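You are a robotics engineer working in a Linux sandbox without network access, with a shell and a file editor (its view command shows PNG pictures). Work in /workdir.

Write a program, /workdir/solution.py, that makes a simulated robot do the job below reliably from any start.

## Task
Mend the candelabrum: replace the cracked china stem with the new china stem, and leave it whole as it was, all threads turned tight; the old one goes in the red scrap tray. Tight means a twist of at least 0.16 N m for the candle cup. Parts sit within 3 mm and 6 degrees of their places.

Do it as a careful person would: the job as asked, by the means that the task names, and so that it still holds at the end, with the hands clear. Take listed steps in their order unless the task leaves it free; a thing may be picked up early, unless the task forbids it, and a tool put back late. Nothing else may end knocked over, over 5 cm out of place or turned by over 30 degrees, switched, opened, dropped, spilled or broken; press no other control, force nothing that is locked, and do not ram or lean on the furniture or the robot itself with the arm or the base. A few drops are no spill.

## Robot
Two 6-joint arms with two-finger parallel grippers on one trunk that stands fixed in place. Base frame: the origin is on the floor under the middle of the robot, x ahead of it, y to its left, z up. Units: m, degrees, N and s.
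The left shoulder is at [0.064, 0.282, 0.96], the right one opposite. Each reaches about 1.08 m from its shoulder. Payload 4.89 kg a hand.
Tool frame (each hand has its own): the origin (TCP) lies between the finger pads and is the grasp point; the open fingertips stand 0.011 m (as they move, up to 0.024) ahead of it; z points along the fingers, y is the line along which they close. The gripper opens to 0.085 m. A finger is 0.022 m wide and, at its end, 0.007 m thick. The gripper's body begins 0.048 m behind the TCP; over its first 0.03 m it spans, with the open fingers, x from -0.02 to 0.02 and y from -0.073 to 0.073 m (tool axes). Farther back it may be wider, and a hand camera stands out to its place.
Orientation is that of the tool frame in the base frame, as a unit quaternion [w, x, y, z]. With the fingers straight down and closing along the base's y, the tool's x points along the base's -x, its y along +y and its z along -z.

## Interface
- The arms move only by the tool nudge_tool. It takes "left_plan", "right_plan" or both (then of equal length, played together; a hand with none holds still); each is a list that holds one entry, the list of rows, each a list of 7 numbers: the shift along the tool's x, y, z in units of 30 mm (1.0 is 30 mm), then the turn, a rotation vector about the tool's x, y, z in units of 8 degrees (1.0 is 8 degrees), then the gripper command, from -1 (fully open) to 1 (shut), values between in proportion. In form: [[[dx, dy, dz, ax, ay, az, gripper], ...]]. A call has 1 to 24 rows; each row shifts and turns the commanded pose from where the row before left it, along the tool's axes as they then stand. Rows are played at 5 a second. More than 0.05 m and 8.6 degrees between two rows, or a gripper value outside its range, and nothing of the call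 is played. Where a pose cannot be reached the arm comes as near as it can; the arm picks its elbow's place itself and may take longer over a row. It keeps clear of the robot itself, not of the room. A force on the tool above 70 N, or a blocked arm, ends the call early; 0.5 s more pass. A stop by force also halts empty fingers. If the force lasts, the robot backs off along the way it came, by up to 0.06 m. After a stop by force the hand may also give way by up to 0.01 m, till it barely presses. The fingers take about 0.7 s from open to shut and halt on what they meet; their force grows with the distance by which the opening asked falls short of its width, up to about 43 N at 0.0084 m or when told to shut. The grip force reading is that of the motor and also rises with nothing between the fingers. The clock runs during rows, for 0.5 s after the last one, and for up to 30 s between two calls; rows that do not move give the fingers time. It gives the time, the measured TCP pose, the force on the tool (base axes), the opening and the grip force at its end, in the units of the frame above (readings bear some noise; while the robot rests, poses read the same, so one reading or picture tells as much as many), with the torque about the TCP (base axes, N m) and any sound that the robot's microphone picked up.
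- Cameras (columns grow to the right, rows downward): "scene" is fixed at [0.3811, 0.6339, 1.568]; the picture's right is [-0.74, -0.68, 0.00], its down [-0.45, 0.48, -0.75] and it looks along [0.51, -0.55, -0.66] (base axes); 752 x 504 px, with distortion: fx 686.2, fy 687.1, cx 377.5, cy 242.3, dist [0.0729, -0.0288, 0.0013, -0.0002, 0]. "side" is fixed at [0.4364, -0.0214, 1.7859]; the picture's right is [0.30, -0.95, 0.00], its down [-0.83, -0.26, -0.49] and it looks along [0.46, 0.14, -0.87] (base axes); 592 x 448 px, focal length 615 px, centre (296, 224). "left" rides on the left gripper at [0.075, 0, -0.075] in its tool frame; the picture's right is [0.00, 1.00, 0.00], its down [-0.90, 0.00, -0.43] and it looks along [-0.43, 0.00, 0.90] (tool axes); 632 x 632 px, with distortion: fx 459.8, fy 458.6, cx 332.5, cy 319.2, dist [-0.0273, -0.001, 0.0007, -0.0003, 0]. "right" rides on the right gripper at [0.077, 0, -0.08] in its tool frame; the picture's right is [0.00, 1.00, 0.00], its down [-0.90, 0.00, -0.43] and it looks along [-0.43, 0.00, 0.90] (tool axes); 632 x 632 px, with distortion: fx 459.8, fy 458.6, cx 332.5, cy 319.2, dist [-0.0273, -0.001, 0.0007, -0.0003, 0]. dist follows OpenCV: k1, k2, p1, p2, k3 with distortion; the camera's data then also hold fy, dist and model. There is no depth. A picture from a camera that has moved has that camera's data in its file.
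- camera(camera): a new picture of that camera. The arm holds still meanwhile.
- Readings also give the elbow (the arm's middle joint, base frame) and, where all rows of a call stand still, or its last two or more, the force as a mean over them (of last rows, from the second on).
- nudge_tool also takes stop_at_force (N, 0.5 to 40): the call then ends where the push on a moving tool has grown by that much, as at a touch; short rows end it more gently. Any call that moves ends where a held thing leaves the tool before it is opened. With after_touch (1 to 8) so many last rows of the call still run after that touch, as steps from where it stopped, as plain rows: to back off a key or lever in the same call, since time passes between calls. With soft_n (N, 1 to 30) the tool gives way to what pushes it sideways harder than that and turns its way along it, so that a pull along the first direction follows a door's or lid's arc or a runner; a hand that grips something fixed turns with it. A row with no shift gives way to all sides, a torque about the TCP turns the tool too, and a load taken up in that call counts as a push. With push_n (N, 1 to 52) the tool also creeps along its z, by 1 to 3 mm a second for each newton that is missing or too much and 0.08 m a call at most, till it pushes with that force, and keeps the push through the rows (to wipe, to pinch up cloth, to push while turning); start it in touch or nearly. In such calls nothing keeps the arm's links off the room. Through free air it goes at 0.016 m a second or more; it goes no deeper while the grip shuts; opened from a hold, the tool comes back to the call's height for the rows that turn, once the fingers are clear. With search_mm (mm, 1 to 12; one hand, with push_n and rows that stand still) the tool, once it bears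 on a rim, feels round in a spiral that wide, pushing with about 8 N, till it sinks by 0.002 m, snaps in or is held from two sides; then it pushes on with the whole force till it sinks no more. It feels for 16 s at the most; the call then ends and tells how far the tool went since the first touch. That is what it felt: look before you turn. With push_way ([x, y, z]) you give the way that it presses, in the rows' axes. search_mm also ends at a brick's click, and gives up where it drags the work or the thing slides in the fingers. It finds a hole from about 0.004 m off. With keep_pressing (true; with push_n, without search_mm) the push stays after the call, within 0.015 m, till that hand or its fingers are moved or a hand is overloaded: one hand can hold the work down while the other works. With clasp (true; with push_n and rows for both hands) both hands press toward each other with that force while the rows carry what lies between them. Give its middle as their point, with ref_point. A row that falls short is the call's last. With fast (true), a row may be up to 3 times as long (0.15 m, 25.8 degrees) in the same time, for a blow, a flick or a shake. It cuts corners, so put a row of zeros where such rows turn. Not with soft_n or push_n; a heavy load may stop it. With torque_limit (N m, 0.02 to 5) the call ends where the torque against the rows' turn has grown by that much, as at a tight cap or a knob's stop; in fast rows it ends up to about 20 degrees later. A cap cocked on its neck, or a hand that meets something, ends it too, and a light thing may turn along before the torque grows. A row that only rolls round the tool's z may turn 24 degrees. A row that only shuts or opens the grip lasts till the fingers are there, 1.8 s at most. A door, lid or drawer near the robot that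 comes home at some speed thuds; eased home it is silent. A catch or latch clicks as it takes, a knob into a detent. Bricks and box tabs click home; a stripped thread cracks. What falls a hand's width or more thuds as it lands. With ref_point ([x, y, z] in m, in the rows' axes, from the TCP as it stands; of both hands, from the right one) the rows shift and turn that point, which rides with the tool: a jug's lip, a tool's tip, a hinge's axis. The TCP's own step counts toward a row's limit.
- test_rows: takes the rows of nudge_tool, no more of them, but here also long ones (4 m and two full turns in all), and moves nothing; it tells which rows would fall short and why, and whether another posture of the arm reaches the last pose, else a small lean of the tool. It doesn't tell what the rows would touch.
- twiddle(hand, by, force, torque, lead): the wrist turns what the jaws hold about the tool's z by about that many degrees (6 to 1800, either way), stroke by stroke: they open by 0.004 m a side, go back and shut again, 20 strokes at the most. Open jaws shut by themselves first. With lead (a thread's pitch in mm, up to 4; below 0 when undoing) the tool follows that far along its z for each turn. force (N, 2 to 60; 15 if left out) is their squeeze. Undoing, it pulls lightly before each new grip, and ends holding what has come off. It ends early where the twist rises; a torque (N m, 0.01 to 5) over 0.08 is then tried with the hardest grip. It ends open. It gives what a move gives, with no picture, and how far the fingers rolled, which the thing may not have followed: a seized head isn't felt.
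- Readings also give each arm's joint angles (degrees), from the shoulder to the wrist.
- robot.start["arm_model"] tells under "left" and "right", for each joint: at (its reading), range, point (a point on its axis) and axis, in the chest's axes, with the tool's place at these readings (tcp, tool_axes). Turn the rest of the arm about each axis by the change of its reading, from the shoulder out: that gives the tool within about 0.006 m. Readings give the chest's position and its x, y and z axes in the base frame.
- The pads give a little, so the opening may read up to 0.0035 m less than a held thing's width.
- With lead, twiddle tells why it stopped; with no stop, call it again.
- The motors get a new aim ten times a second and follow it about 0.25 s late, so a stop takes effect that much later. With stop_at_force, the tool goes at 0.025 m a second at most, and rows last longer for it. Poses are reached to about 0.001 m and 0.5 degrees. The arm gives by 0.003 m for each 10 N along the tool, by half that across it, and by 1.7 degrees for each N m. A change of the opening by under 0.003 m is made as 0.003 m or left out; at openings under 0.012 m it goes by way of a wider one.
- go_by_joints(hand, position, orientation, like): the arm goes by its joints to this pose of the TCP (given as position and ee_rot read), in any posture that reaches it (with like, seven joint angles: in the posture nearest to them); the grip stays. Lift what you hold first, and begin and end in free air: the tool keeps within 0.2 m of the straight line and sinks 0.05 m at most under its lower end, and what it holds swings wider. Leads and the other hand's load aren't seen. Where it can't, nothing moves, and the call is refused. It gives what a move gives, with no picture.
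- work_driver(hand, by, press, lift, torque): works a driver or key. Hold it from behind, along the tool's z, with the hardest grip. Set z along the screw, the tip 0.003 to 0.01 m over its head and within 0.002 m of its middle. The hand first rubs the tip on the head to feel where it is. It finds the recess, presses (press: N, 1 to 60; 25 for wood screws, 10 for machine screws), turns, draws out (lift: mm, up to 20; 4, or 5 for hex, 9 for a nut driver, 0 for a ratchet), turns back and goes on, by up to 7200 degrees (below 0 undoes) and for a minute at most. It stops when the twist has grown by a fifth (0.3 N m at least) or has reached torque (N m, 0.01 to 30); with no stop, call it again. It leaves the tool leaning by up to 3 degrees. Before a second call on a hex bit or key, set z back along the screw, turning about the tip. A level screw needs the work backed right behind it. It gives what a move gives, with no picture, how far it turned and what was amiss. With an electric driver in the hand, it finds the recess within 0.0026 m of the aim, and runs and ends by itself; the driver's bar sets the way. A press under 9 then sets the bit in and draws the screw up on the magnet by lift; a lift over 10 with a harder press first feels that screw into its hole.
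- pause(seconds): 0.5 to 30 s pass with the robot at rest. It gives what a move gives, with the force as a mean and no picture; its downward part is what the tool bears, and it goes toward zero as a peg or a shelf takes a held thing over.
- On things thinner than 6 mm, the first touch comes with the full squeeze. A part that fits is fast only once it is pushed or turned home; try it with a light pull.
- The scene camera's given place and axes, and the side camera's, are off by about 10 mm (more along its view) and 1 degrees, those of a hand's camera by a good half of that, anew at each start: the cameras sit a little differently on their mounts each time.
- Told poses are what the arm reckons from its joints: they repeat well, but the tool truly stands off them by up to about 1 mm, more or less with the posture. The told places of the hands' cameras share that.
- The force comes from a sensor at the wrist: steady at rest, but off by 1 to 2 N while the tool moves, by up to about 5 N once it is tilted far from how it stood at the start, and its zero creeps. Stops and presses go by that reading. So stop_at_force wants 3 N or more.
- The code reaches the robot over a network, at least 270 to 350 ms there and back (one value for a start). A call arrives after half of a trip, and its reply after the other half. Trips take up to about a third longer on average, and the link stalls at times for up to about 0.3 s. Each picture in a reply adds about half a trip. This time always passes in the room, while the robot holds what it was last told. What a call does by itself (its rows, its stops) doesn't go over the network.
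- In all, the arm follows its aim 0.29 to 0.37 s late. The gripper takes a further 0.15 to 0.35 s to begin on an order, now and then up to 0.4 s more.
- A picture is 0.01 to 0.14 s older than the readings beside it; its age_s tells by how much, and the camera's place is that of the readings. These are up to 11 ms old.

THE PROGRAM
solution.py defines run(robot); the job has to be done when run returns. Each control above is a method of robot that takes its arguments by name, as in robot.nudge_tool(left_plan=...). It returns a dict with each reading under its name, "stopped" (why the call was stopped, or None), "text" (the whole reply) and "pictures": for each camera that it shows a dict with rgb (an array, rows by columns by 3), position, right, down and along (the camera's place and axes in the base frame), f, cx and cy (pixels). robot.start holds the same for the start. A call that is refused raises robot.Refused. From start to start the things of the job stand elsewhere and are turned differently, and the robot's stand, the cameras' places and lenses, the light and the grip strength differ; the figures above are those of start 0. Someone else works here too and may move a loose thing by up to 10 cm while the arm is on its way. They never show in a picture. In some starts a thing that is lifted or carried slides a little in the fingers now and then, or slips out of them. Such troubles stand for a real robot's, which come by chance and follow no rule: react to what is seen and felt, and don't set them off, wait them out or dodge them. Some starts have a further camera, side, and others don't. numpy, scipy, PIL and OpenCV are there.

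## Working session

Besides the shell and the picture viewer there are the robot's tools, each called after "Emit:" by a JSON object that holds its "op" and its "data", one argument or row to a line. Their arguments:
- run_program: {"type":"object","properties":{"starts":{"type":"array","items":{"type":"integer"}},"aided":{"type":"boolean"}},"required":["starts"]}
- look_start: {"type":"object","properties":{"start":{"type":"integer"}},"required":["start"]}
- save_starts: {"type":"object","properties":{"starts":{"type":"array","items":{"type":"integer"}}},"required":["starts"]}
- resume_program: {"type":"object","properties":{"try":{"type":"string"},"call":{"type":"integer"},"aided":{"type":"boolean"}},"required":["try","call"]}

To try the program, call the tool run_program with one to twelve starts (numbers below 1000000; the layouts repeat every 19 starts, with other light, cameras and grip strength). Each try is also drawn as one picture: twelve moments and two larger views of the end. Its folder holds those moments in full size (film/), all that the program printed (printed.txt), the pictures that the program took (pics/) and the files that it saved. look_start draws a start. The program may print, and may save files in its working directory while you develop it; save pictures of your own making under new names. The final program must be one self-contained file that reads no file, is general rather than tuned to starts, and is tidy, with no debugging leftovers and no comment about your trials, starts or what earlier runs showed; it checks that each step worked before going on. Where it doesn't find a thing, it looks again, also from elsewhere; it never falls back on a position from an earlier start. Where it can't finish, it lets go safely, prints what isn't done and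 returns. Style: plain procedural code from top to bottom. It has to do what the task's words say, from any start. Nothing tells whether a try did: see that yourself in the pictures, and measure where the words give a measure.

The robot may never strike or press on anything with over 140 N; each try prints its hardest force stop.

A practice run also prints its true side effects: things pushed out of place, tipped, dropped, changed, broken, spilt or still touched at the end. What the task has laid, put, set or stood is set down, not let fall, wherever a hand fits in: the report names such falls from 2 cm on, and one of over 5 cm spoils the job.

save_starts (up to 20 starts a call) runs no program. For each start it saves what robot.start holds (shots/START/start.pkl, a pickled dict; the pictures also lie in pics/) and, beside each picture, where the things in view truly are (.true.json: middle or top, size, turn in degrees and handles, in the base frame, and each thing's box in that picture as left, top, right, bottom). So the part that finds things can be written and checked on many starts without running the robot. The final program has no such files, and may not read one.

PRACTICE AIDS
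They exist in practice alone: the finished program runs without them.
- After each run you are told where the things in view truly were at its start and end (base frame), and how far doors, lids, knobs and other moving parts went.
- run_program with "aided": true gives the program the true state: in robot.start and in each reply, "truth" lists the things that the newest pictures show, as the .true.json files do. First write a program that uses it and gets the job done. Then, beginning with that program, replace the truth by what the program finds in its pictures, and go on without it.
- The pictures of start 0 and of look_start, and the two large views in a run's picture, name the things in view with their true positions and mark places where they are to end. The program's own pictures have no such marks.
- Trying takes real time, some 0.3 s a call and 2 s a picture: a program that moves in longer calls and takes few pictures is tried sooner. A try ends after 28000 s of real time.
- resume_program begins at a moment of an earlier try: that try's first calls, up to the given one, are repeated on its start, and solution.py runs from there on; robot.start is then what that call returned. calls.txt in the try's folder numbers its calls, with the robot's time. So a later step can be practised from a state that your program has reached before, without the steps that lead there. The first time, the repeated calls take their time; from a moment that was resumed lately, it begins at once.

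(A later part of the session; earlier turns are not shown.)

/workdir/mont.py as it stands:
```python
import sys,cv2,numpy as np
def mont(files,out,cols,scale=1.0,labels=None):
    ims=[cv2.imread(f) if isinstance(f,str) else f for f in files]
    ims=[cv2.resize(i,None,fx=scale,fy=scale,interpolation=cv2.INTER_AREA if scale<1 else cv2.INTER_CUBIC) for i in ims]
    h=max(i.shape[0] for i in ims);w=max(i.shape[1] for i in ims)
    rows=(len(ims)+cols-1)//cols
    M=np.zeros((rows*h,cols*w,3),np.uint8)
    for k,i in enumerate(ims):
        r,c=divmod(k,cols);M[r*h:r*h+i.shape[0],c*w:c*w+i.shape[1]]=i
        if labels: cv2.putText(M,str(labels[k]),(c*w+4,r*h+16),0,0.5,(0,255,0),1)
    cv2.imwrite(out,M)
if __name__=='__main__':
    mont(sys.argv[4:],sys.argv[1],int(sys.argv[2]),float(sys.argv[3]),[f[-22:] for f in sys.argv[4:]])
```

View /workdir/v/a.png

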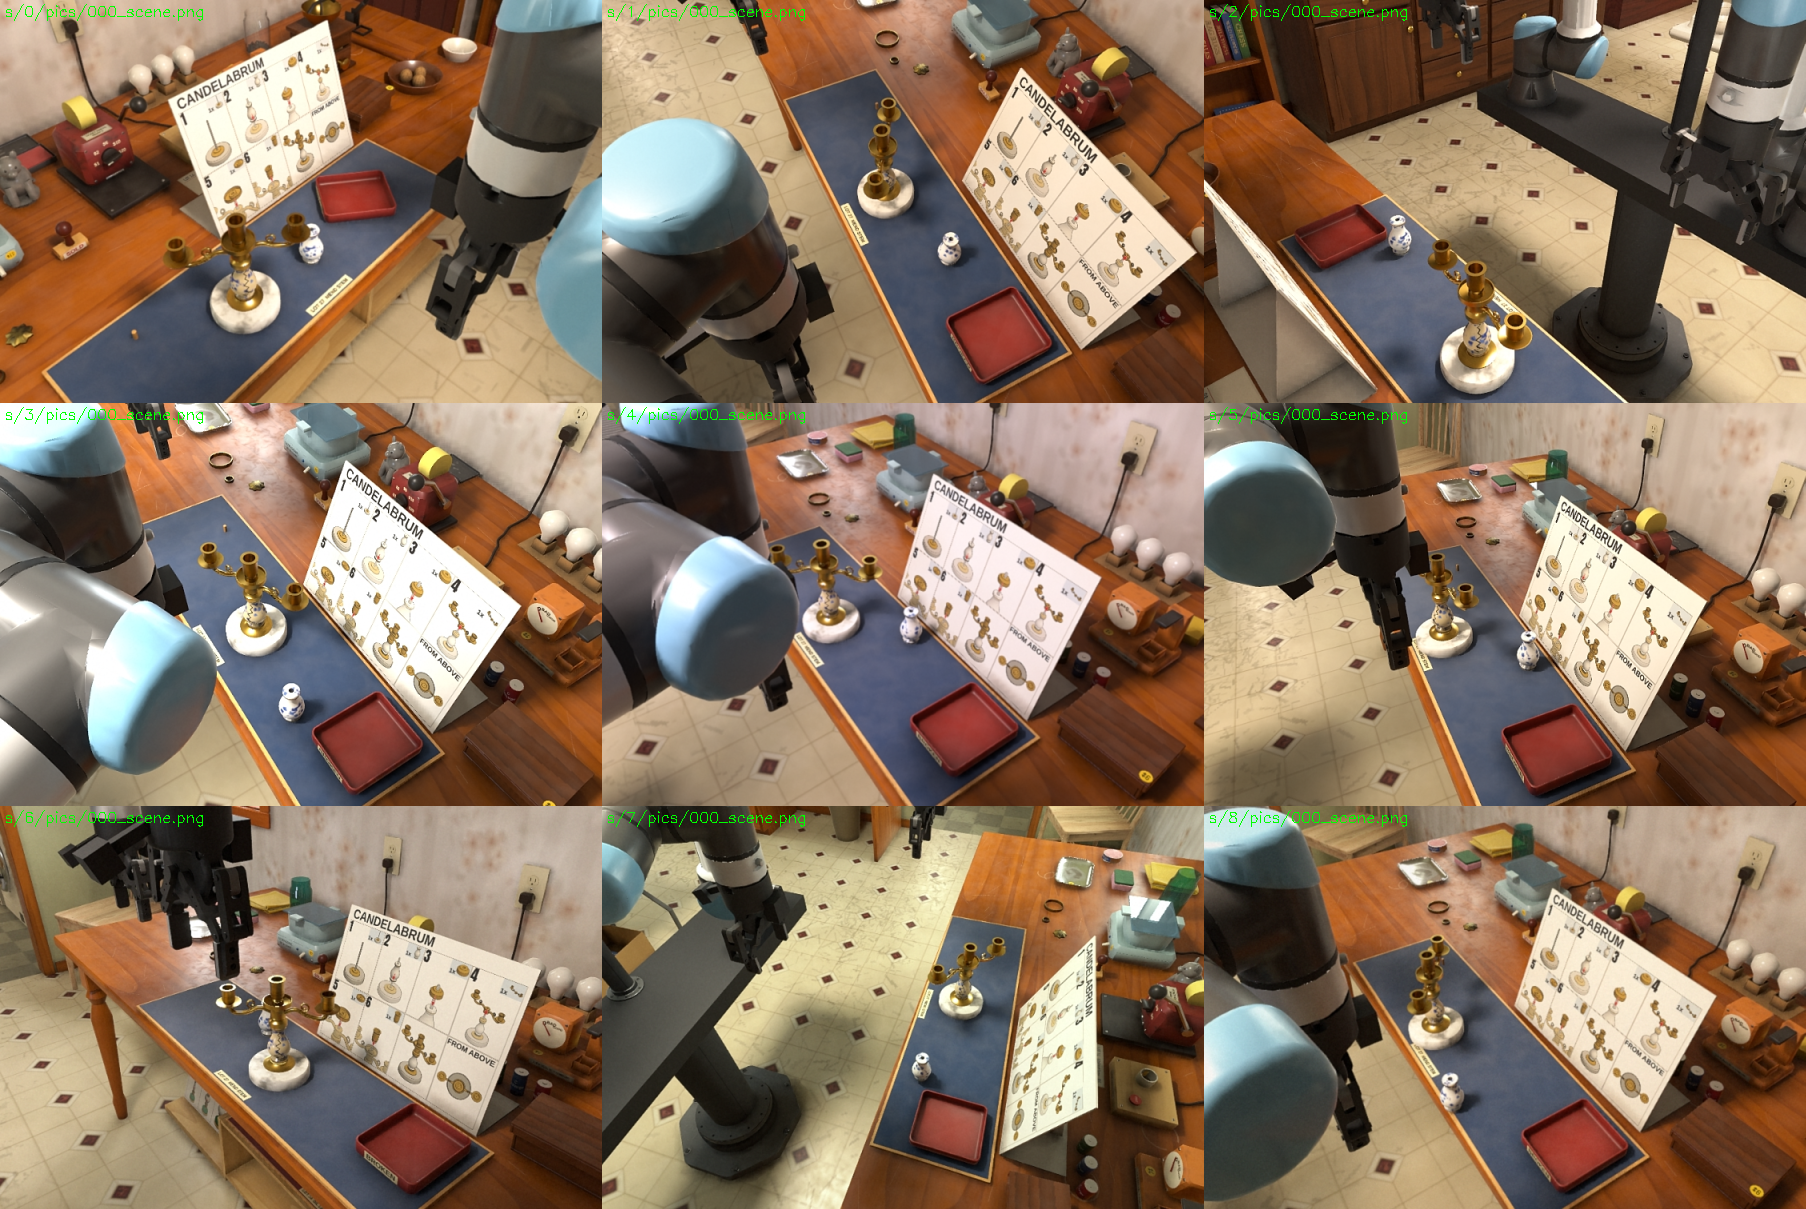

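View /workdir/v/b.png

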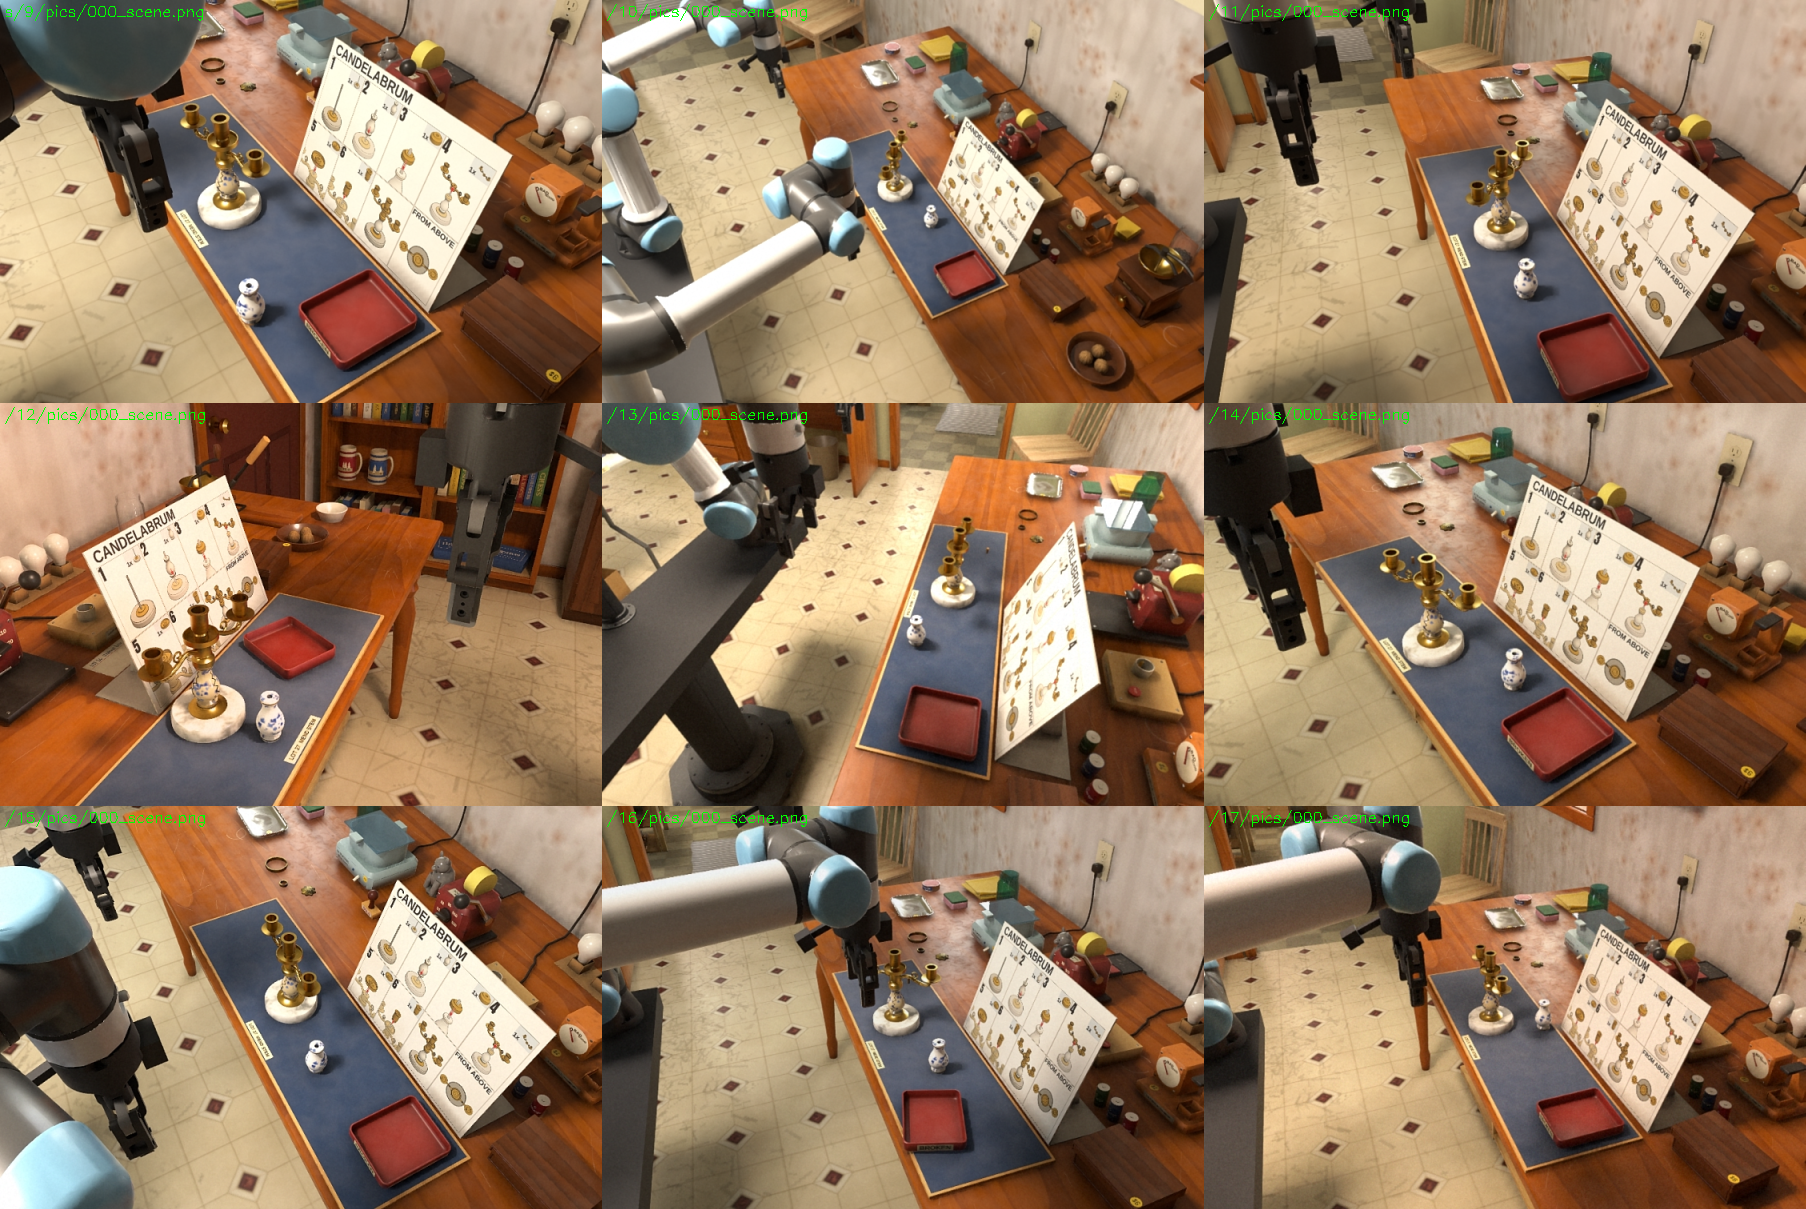

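```bash
cd /workdir; cat > lib0.py <<'E'
import numpy as np, cv2
from scipy.spatial.transform import Rotation as Rot

def quat_R(q):
    return Rot.from_quat([q[1], q[2], q[3], q[0]]).as_matrix()
def R_quat(R):
    x, y, z, w = Rot.from_matrix(R).as_quat()
    return [float(w), float(x), float(y), float(z)]
DOWN = np.diag([-1.0, 1.0, -1.0])
def Rz(a): return Rot.from_euler('z', a, degrees=True).as_matrix()
def Ry(a): return Rot.from_euler('y', a, degrees=True).as_matrix()
def Rx(a): return Rot.from_euler('x', a, degrees=True).as_matrix()
def ori(yaw=0, pitch=0):
    return Rz(yaw) @ Ry(-pitch) @ DOWN
S = {}
def init(robot):
    S['robot'] = robot; S['r'] = robot.start; S['grip'] = {'left': -1.0, 'right': -1.0}
def note(r):
    S['r'] = r; return r
def pose(h):
    r = S['r']; return np.array(r[h + '_position']), quat_R(r[h + '_ee_rot'])
def rows_to(p0, R0, p1, R1, g, step=0.04, turn=8.0, nmin=1):
    rv = Rot.from_matrix(R0.T @ R1).as_rotvec()
    n = int(max(nmin, np.ceil(np.linalg.norm(p1 - p0) / step), np.ceil(np.degrees(np.linalg.norm(rv)) / turn)))
    rows = []; R = R0
    for i in range(n):
        d = R.T @ (p1 - p0) / n
        rows.append([*(d / 0.03), *(np.degrees(rv) / n / 8), g])
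        R = R @ Rot.from_rotvec(rv / n).as_matrix()
    return [[float(v) for v in r] for r in rows]
def play(h, rows, **kw):
    for i in range(0, len(rows), 24):
        r = note(S['robot'].nudge_tool(**{h + '_plan': [rows[i:i + 24]]}, **kw))
        if r['stopped']: break
    return r
def move(h, p=None, R=None, g=None, step=0.04, nmin=1, **kw):
    p0, R0 = pose(h)
    p = p0 if p is None else np.array(p, float); R = R0 if R is None else R
    if g is not None: S['grip'][h] = g
    r = play(h, rows_to(p0, R0, p, R, S['grip'][h], step, nmin=nmin), **kw)
    p1, R1 = pose(h)
    print('move', h, np.round(p, 4), 'err mm', np.round((p1 - p) * 1e3, 1), 'deg', round(float(np.degrees(Rot.from_matrix(R.T @ R1).magnitude())), 2), 'F', r[h + '_force'], 'w', r[h+'_width'], r['stopped'], 't', r['time'])
    return r
def truth(r=None):
    r = r or S['r']
    t = r['truth']
    if isinstance(t, dict): t = t.get('things', t)
    return {x['name']: x for x in t}
def cam(h):
    r = note(S['robot'].camera(camera=h)); return r['pictures'][h]
def look_at(h, target, dist, yaw, pitch, off=(0, 0)):
    R = ori(yaw, pitch)
    c = np.array(target) - dist * R @ np.array([-0.43, 0, 0.903])
    return c - R @ np.array([0.075, 0, -0.075]), R
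E
cat > ex.py <<'E'
def run(robot):
    init(robot)
    print(type(robot.start['truth']), robot.start['truth'])
    T = truth()
    c = np.array(T['marble foot']['centre'])
    h='left'
    r=move(h, [c[0]-0.15, c[1], 1.12], ori(0,0))
    print(r['text']); print(r.keys(), r.get('pictures',{}).keys())
    p,R=look_at(h,[c[0],c[1],0.92],0.24,0,45); move(h,p,R); cam(h)
    print(S['r']['text']); print(S['r'].keys())
    p,R=look_at(h,[c[0],c[1],0.93],0.16,0,55); move(h,p,R); cam(h)
    p,R=look_at(h,[c[0],c[1],0.86],0.18,0,50); move(h,p,R); cam(h)
    move(h, [c[0]-0.15, c[1], 1.12], ori(0,0))
    p,R=look_at(h,[c[0],c[1],0.95],0.2,0,-10); move(h,p,R); cam(h)
    move(h, [c[0]-0.05, c[1]+0.2, 1.08], ori(0,0)); cam(h)
    move(h, [c[0]-0.0, c[1]+0.25, 0.88], ori(0,0)); cam(h)
    move(h, [c[0]-0.15, c[1]+0.25, 1.1], ori(0,0))
    h='right'
    p,R=look_at(h,[c[0]+0.17,c[1]-0.2,0.9],0.3,0,35); move(h,p,R); cam(h)
    p,R=look_at(h,[c[0]+0.17,c[1]-0.1,0.9],0.2,0,35); move(h,p,R); cam(h)
    p,R=look_at(h,[c[0]+0.17,c[1]-0.3,0.9],0.2,0,35); move(h,p,R); cam(h)
    n=np.array(T['new china stem']['centre'])
    move(h,[n[0]-0.05,n[1],1.0],ori(0,0))
    p,R=look_at(h,n,0.17,0,0); move(h,p,R); cam(h)
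    p,R=look_at(h,n,0.17,0,45); move(h,p,R); cam(h)
E
cat lib0.py ex.py > solution.py
```

```text
(no output)
```

Emit:
{"op": "run_program", "data": {
  "starts": [2],
  "aided": true
}}

```text
start 2: the program crashed; ended at 5 s after 3 calls; force stops 0; side effects: none; picture: runs/002_start2/film.png
truly, at the start (base frame, m): marble foot middle [0.762, 0.204, 0.859], turned -94.0 degrees; new china stem middle [0.712, -0.111, 0.809], turned -105.0 degrees; brass collar middle [0.762, 0.204, 0.891], turned -94.0 degrees; brass arm piece middle [0.762, 0.204, 0.927], turned -94.0 degrees; drip pan middle [0.762, 0.204, 0.93], turned -94.0 degrees; candle cup middle [0.762, 0.204, 0.958], turned -94.0 degrees; cracked china stem middle [0.762, 0.204, 0.843], turned -94.0 degrees; red scrap tray top [0.788, -0.217, 0.773], turned -90.0 degrees
truly, at the end (base frame, m): marble foot middle [0.762, 0.204, 0.859], turned -94.0 degrees; new china stem middle [0.712, -0.111, 0.809], turned -105.0 degrees; brass collar middle [0.762, 0.204, 0.891], turned -94.0 degrees; brass arm piece middle [0.762, 0.204, 0.927], turned -94.0 degrees; drip pan middle [0.762, 0.204, 0.93], turned -94.0 degrees; candle cup middle [0.762, 0.204, 0.958], turned -94.0 degrees; cracked china stem middle [0.762, 0.204, 0.843], turned -94.0 degrees; red scrap tray top [0.788, -0.217, 0.773], turned -90.0 degrees; blue felt board middle [0.761, 0.118, 0.773], turned -90.0 degrees; candelabrum leaflet middle [0.98, -0.07, 0.905], turned -90.0 degrees
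': [0.762, 0.204, 0.958], 'size': [0.032, 0.032, 0.043], 'yaw': -94.0, 'tilt': 0, 'foot_top_z': [0.937, 0.98]}, {'name': 'cracked china stem', 'centre': [0.762, 0.204, 0.843], 'size': [0.043, 0.043, 0.08], 'yaw': -94.0, 'tilt': 0, 'foot_top_z': [0.803, 0.883]}, {'name': 'red scrap tray', 'top': [0.788, -0.217, 0.773], 'size': [0.112, 0.136], 'yaw': -90.0}]
move left [0.612 0.204 1.12 ] err mm [-0.4 -0.5 -0.2] deg 0.23 F [0.2, 0.0, -0.6] w 0.0851 None t 2.0
time: 2.0
left_position: [0.6116, 0.2035, 1.1198]
left_ee_rot: [0.0, 0.0, 1.0, 0.002]
left_force: [0.2, 0.0, -0.6]
left_torque: [-0.02, 0.04, 0.0]
left_width: 0.0851
left_finger_force: 0.1
left_joint angles: [8.4, 11.7, 0.0, 80.5, 92.1, 90.2, 8.4]
left_elbow: [0.144, 0.3999, 1.376]
right_position: [0.5428, -0.1416, 1.1465]
right_ee_rot: [0.0, 0.0, 1.0, -0.001]
right_force: [-0.5, 0.4, 0.3]
right_torque: [-0.06, -0.07, 0.01]
right_width: 0.0851
right_finger_force: 0.0
right_joint angles: [16.1, 6.7, 0.0, 82.4, 89.1, 90.1, 16.1]
right_elbow: [0.105, -0.4001, 1.3822]
left joints allow a turn about the tool's z of: [180.0, -160.0]
chest position: [-0.0002, -0.0001, 0.9601]
chest axes: [[1.0, -0.0001, 0.0], [0.0001, 1.0, 0.0], [0.0, 0.0, 1.0]]
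dict_keys(['stopped', 'text', 'time', 'left_position', 'left_ee_rot', 'left_force', 'left_torque', 'left_width', 'left_finger_force', 'left_joint angles', 'left_elbow', 'right_position', 'right_ee_rot', 'right_force', 'right_torque', 'right_width', 'right_finger_force', 'right_joint angles', 'right_elbow', "left joints allow a turn about the tool's z of", 'chest position', 'chest axes', 'truth', 'pictures']) dict_keys([])
move left [0.6418 0.204  1.0003] err mm [-0.1  0.1  0.6] deg 0.59 F [-2.5, 1.9, -0.8] w 0.0851 None t 4.3
taken
dict_keys(['stopped', 'text', 'taken', 'truth', 'pictures'])
Traceback (most recent call last):
  File "solution.py", line 65, in run
    p,R=look_at(h,[c[0],c[1],0.93],0.16,0,55); move(h,p,R); cam(h)
                                               ~~~~^^^^^^^
  File "solution.py", line 37, in move
    p0, R0 = pose(h)
             ~~~~^^^
  File "solution.py", line 21, in pose
    r = S['r']; return np.array(r[h + '_position']), quat_R(r[h + '_ee_rot'])
                                ~^^^^^^^^^^^^^^^^^
KeyError: 'left_position'
```

```bash
cd /workdir; sed -i "s/r = note(S\['robot'\].camera(camera=h)); return r\['pictures'\]\[h\]/r = S['robot'].camera(camera=h); S['c'] = r; return r['pictures'][h]/" lib0.py; sed -i "/print(S\['r'\]\['text'\])/d; /print(type(robot/d" ex.py; cat lib0.py ex.py > solution.py
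```

```text
(no output)
```

Emit:
{"op": "run_program", "data": {
  "starts": [2],
  "aided": true
}}

```text
start 2: the program ran to its end; ended at 37 s after 26 calls; force stops 0; side effects: none; picture: runs/003_start2/film.png
truly, at the start (base frame, m): marble foot middle [0.762, 0.204, 0.859], turned -94.0 degrees; new china stem middle [0.712, -0.111, 0.809], turned -105.0 degrees; brass collar middle [0.762, 0.204, 0.891], turned -94.0 degrees; brass arm piece middle [0.762, 0.204, 0.927], turned -94.0 degrees; drip pan middle [0.762, 0.204, 0.93], turned -94.0 degrees; candle cup middle [0.762, 0.204, 0.958], turned -94.0 degrees; cracked china stem middle [0.762, 0.204, 0.843], turned -94.0 degrees; red scrap tray top [0.788, -0.217, 0.773], turned -90.0 degrees
truly, at the end (base frame, m): marble foot middle [0.762, 0.204, 0.859], turned -94.0 degrees; new china stem middle [0.712, -0.111, 0.809], turned -105.0 degrees; brass collar middle [0.762, 0.204, 0.891], turned -94.0 degrees; brass arm piece middle [0.762, 0.204, 0.927], turned -94.0 degrees; drip pan middle [0.762, 0.204, 0.93], turned -94.0 degrees; candle cup middle [0.762, 0.204, 0.958], turned -94.0 degrees; cracked china stem middle [0.762, 0.204, 0.843], turned -94.0 degrees; red scrap tray top [0.788, -0.217, 0.773], turned -90.0 degrees; red scrap tray middle [0.788, -0.217, 0.782], turned -90.0 degrees; blue felt board middle [0.761, 0.118, 0.773], turned -90.0 degrees; candelabrum leaflet middle [0.98, -0.07, 0.905], turned -90.0 degrees; green C battery middle [1.08, -0.21, 0.785], turned -90.0 degrees; walnut keepsake box lid middle [0.99, -0.4, 0.809], turned -85.0 degrees; walnut keepsake box middle [0.99, -0.4, 0.787], turned -85.0 degrees
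truly, parts that move: jewelry bath switch turns from 0 (shut) to 50 (open) degrees: -0 at the start, -0 to -0 on the way, -0 at the end; price dial turns from -100 (shut) to 100 (open) degrees: -100 at the start, -100 to -100 on the way, -100 at the end
_width: 0.0851
left_finger_force: 0.1
left_joint angles: [8.4, 11.7, 0.0, 80.5, 92.1, 90.2, 8.4]
left_elbow: [0.144, 0.3999, 1.376]
right_position: [0.5428, -0.1416, 1.1465]
right_ee_rot: [0.0, 0.0, 1.0, -0.001]
right_force: [-0.5, 0.4, 0.3]
right_torque: [-0.06, -0.07, 0.01]
right_width: 0.0851
right_finger_force: 0.0
right_joint angles: [16.1, 6.7, 0.0, 82.4, 89.1, 90.1, 16.1]
right_elbow: [0.105, -0.4001, 1.3822]
left joints allow a turn about the tool's z of: [180.0, -160.0]
chest position: [-0.0002, -0.0001, 0.9601]
chest axes: [[1.0, -0.0001, 0.0], [0.0001, 1.0, 0.0], [0.0, 0.0, 1.0]]
dict_keys(['stopped', 'text', 'time', 'left_position', 'left_ee_rot', 'left_force', 'left_torque', 'left_width', 'left_finger_force', 'left_joint angles', 'left_elbow', 'right_position', 'right_ee_rot', 'right_force', 'right_torque', 'right_width', 'right_finger_force', 'right_joint angles', 'right_elbow', "left joints allow a turn about the tool's z of", 'chest position', 'chest axes', 'truth', 'pictures']) dict_keys([])
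move left [0.6418 0.204  1.0003] err mm [-0.1  0.1  0.6] deg 0.59 F [-2.5, 1.9, -0.8] w 0.0851 None t 4.3
move left [0.7086 0.204  0.9749] err mm [-0.3  0.2 -0.6] deg 0.29 F [-3.5, 2.5, -1.3] w 0.0851 None t 6.3
move left [0.6934 0.204  0.9144] err mm [ 0.3 -0.4 -0. ] deg 0.26 F [-2.7, 2.5, -1.1] w 0.0851 None t 8.2
move left [0.612 0.204 1.12 ] err mm [-0.8  0.5  0.8] deg 0.34 F [0.0, 0.3, -0.6] w 0.0851 None t 11.2
move left [0.7695 0.204  1.0559] err mm [ 0.7 -1.  -1. ] deg 0.27 F [0.1, -0.5, 0.1] w 0.0851 None t 13.2
move left [0.712 0.404 1.08 ] err mm [-0.4  0.  -0.6] deg 0.5 F [-0.1, -0.4, -0.5] w 0.0851 None t 15.9
move left [0.762 0.454 0.88 ] err mm [0.6 1.4 1.2] deg 0.26 F [-0.2, 0.0, 0.4] w 0.0851 None t 18.6
move left [0.612 0.454 1.1  ] err mm [-1.4 -0.3 -1.7] deg 0.41 F [-0.1, 0.3, -0.2] w 0.0851 None t 21.5
move right [0.7754 0.004  1.0295] err mm [-0.3 -0.2 -0.7] deg 0.32 F [0.9, 0.6, 0.4] w 0.0851 None t 24.1
move right [0.8624 0.104  0.9802] err mm [1.  0.  1.8] deg 0.31 F [0.5, 0.4, 0.4] w 0.0851 None t 26.4
move right [ 0.8624 -0.096   0.9802] err mm [ 0.2 -0.3 -1.6] deg 0.36 F [0.9, 0.6, 0.5] w 0.0851 None t 29.4
move right [ 0.662 -0.111  1.   ] err mm [0.4 0.3 0.6] deg 0.53 F [0.0, 0.5, -0.4] w 0.0851 None t 32.1
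move right [ 0.7139 -0.111   0.8875] err mm [-1.3 -1.3 -0.9] deg 0.87 F [-0.6, 0.9, 0.4] w 0.0851 None t 33.9
move right [ 0.6578 -0.111   0.8659] err mm [-0.4 -0.2  1. ] deg 0.31 F [1.7, 0.2, 0.5] w 0.0851 None t 36.6
```

```bash
cd /workdir; ls runs/003_start2 runs/003_start2/*/; cat runs/003_start2/calls.txt | head -30; P=runs/003_start2/pics; python3 mont.py v/a.png 3 1 $(ls $P/*.png | grep -v 000_ | head -6); python3 mont.py v/b.png 3 1 $(ls $P/*.png | grep -v 000_ | tail -n +7)
```

```text
runs/003_start2:
calls.txt
film
film.png
pics
printed.txt
solution.py

runs/003_start2/film/:
00_0s.png
01_6s.png
02_6s.png
03_13s.png
04_19s.png
05_19s.png
06_24s.png
07_24s.png
08_29s.png
09_37s.png
10_37s.png
11_37s.png

runs/003_start2/pics/:
000_left.json
000_left.png
000_right.json
000_right.png
000_scene.json
000_scene.png
000_side.json
000_side.png
003_left.json
003_left.png
006_left.json
006_left.png
008_left.json
008_left.png
012_left.json
012_left.png
014_left.json
014_left.png
017_left.json
017_left.png
021_right.json
021_right.png
023_right.json
023_right.png
026_right.json
026_right.png
029_right.json
029_right.png
032_right.json
032_right.png
1 2.0 s nudge_tool
2 4.3 s nudge_tool
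3 4.6 s camera
4 6.3 s nudge_tool
5 6.7 s camera
6 8.2 s nudge_tool
7 8.5 s camera
8 11.2 s nudge_tool
9 13.2 s nudge_tool
10 13.6 s camera
11 15.9 s nudge_tool
12 16.2 s camera
13 18.6 s nudge_tool
14 18.9 s camera
15 21.5 s nudge_tool
16 24.1 s nudge_tool
17 24.5 s camera
18 26.4 s nudge_tool
19 26.8 s camera
20 29.4 s nudge_tool
21 29.8 s camera
22 32.1 s nudge_tool
23 33.9 s nudge_tool
24 34.3 s camera
25 36.6 s nudge_tool
26 36.9 s camera
```

View /workdir/v/a.png

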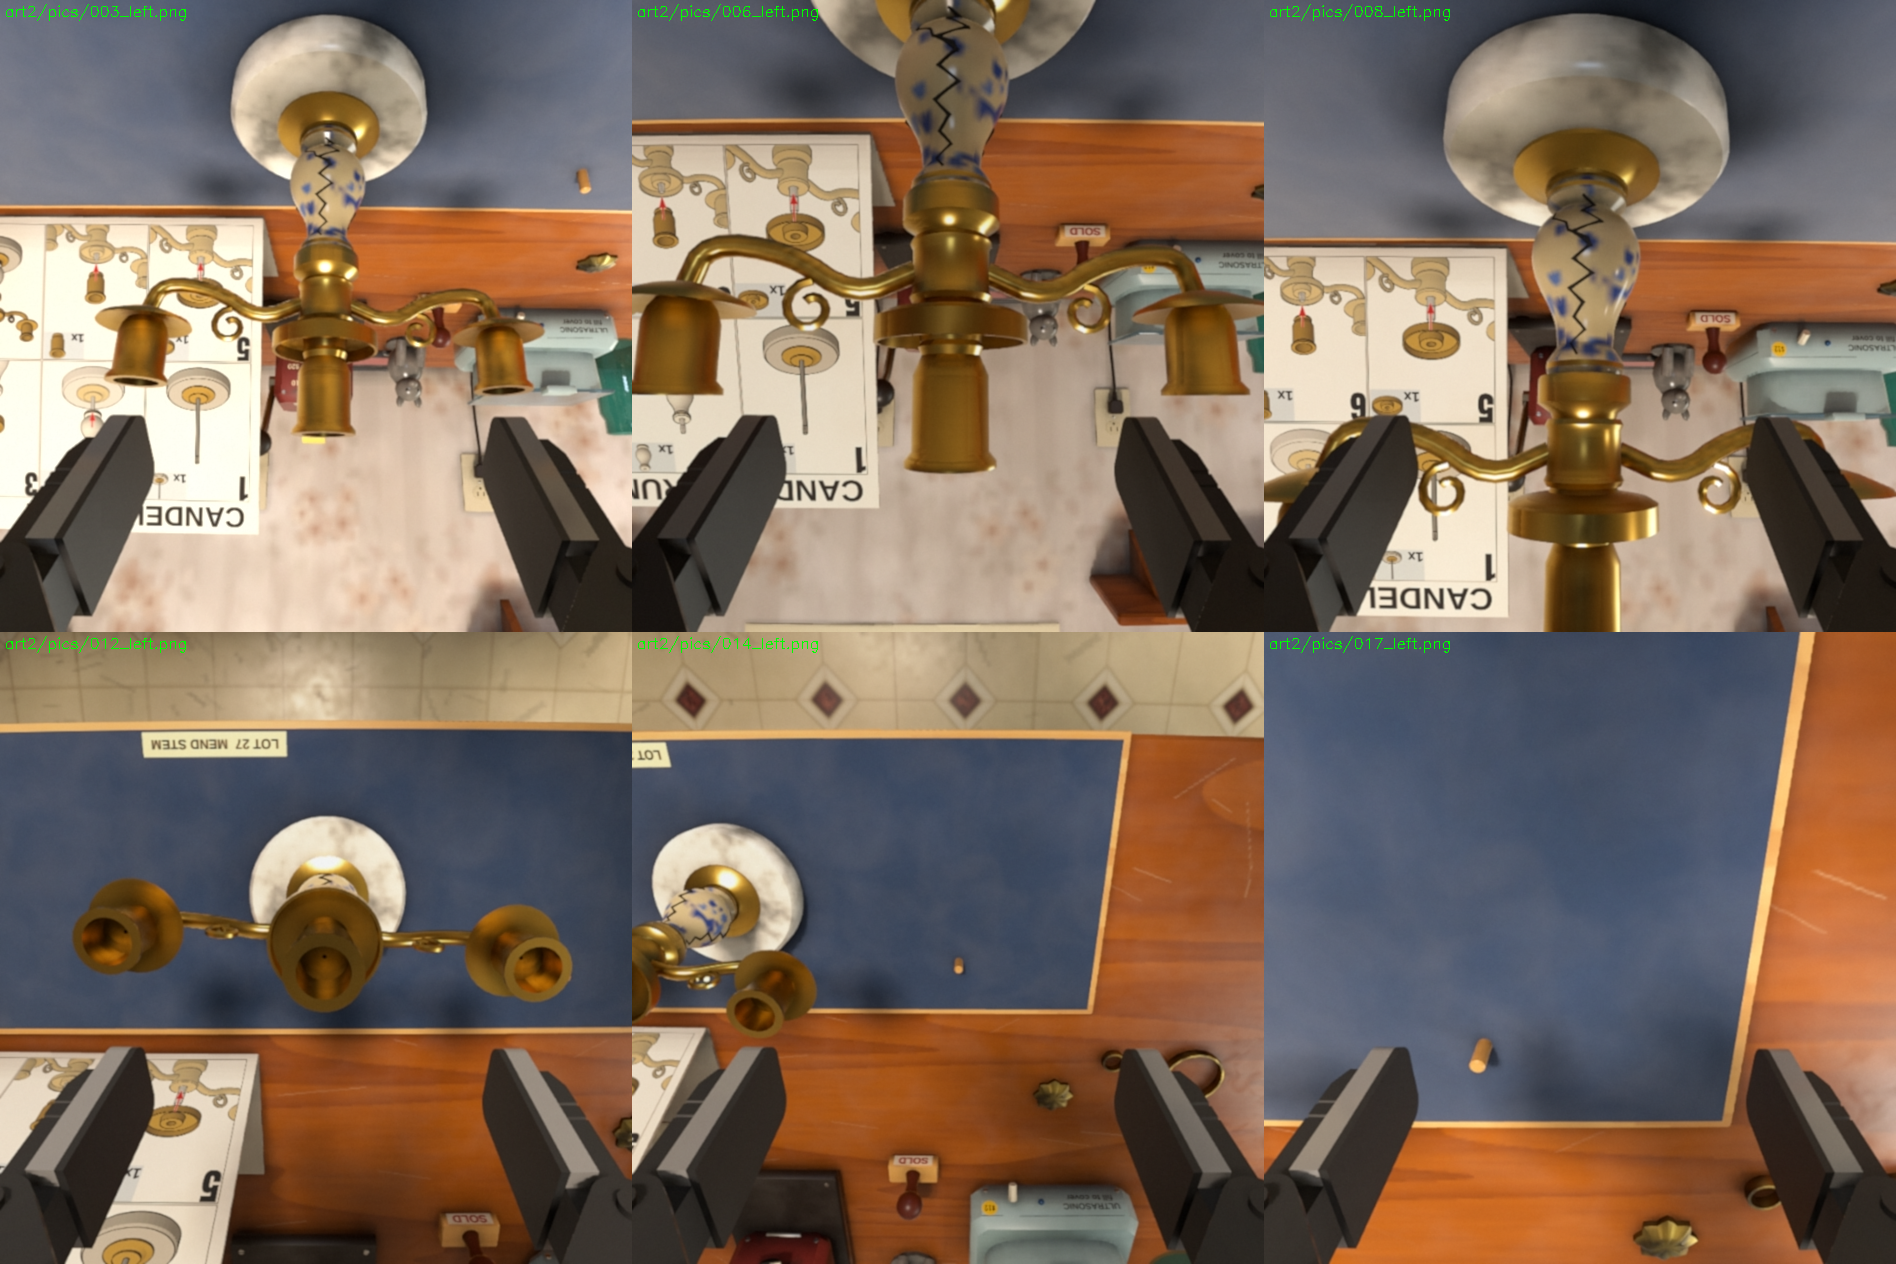

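View /workdir/v/b.png

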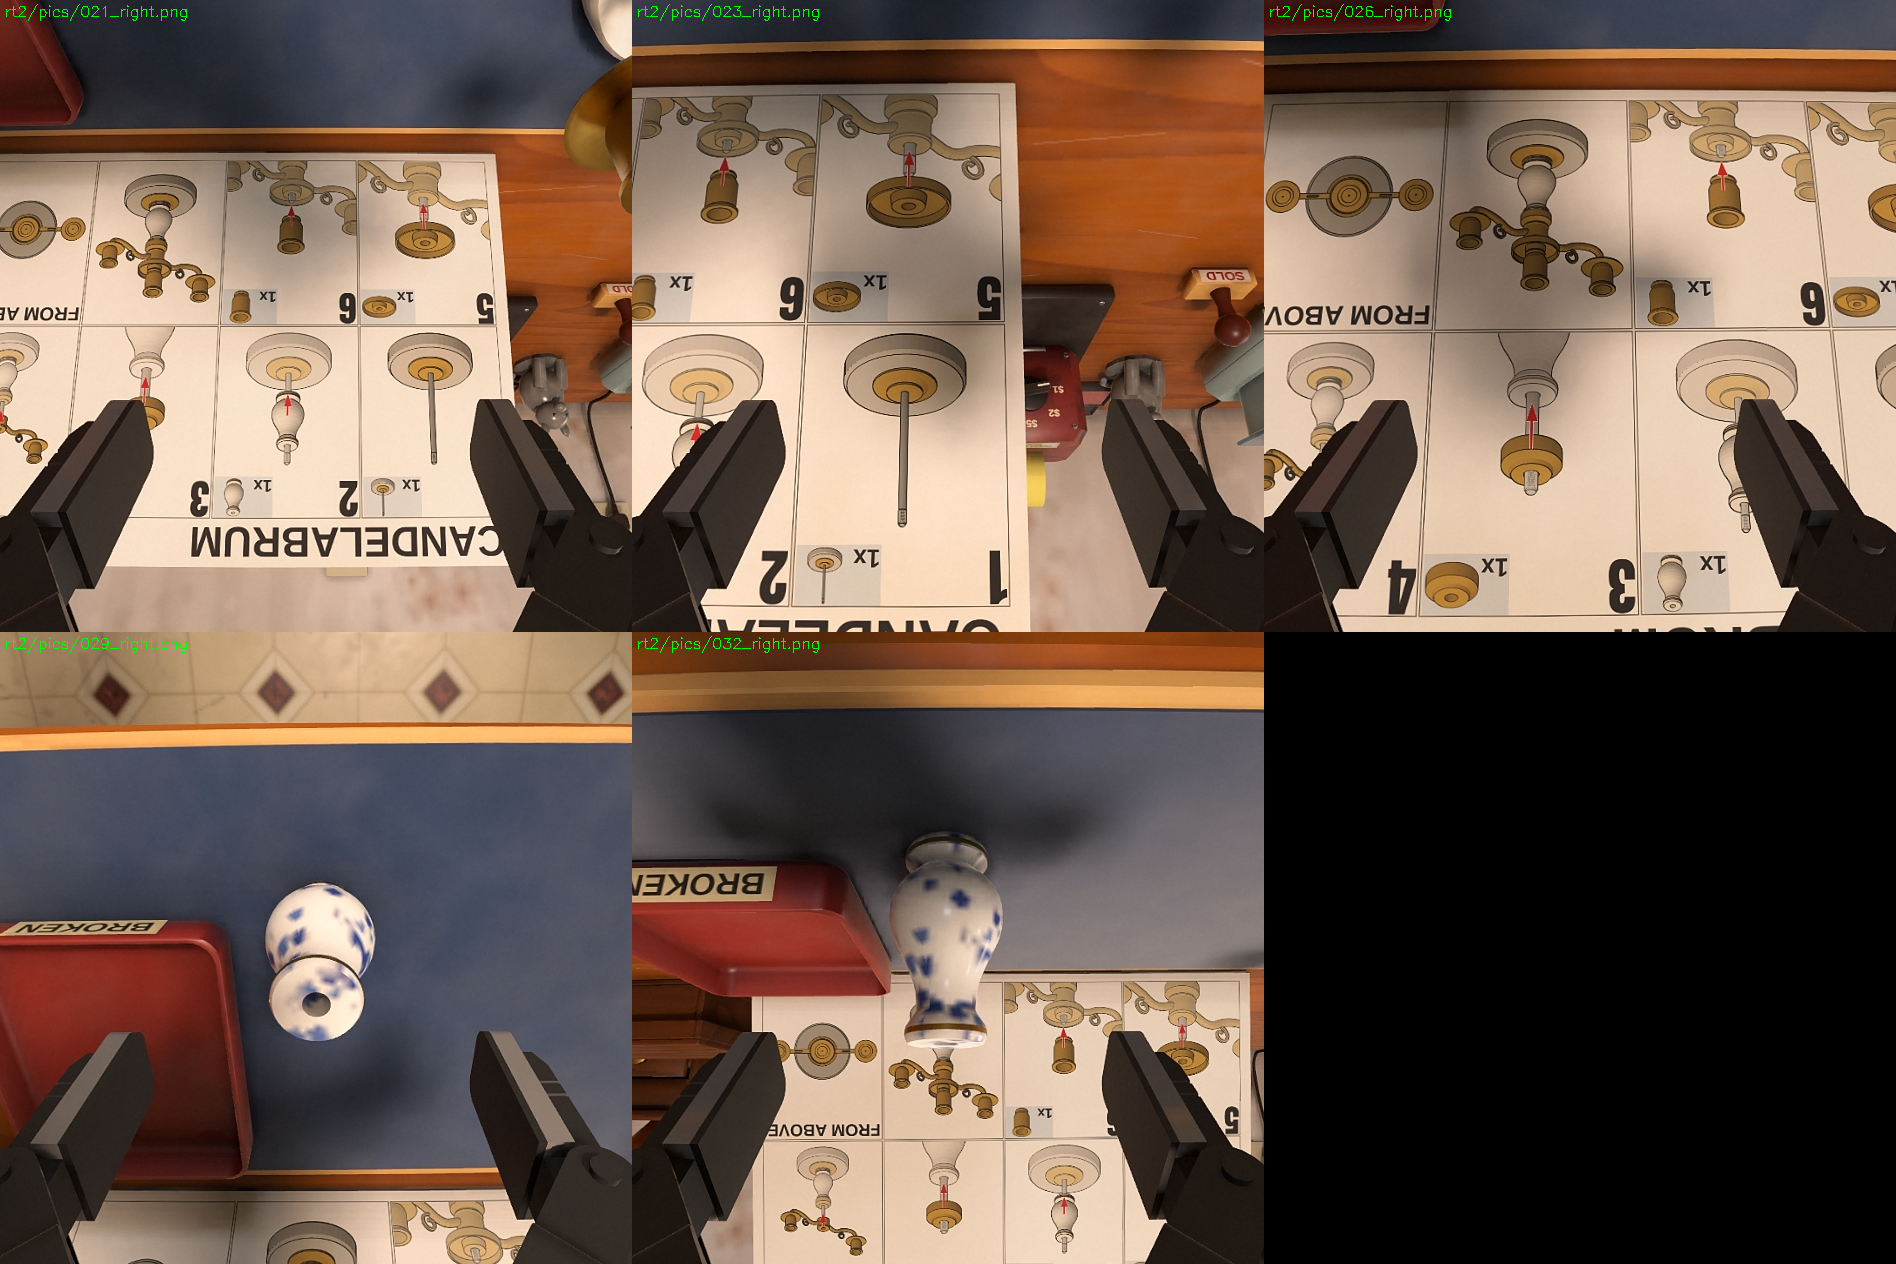

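```bash
cd /workdir; cat > crop.py <<'E'
import sys,cv2,numpy as np
from mont import mont
def crop(f,x0,y0,x1,y1,s,rot=False):
    im=cv2.imread(f)[y0:y1,x0:x1]
    im=cv2.resize(im,None,fx=s,fy=s,interpolation=cv2.INTER_CUBIC)
    return im[::-1,::-1].copy() if rot else im
E
python3 -c "
from crop import *
P='runs/003_start2/pics/'
mont([crop(P+'006_left.png',200,130,440,490,3,True),crop(P+'008_left.png',200,270,440,630,3,True),crop(P+'003_left.png',240,200,400,440,4.5,True)],'v/a.png',3)
mont([crop(P+'023_right.png',30,90,370,250,4,True),crop(P+'012_left.png',60,180,580,390,2.6,True)],'v/b.png',1)
"
```

```text
(no output)
```

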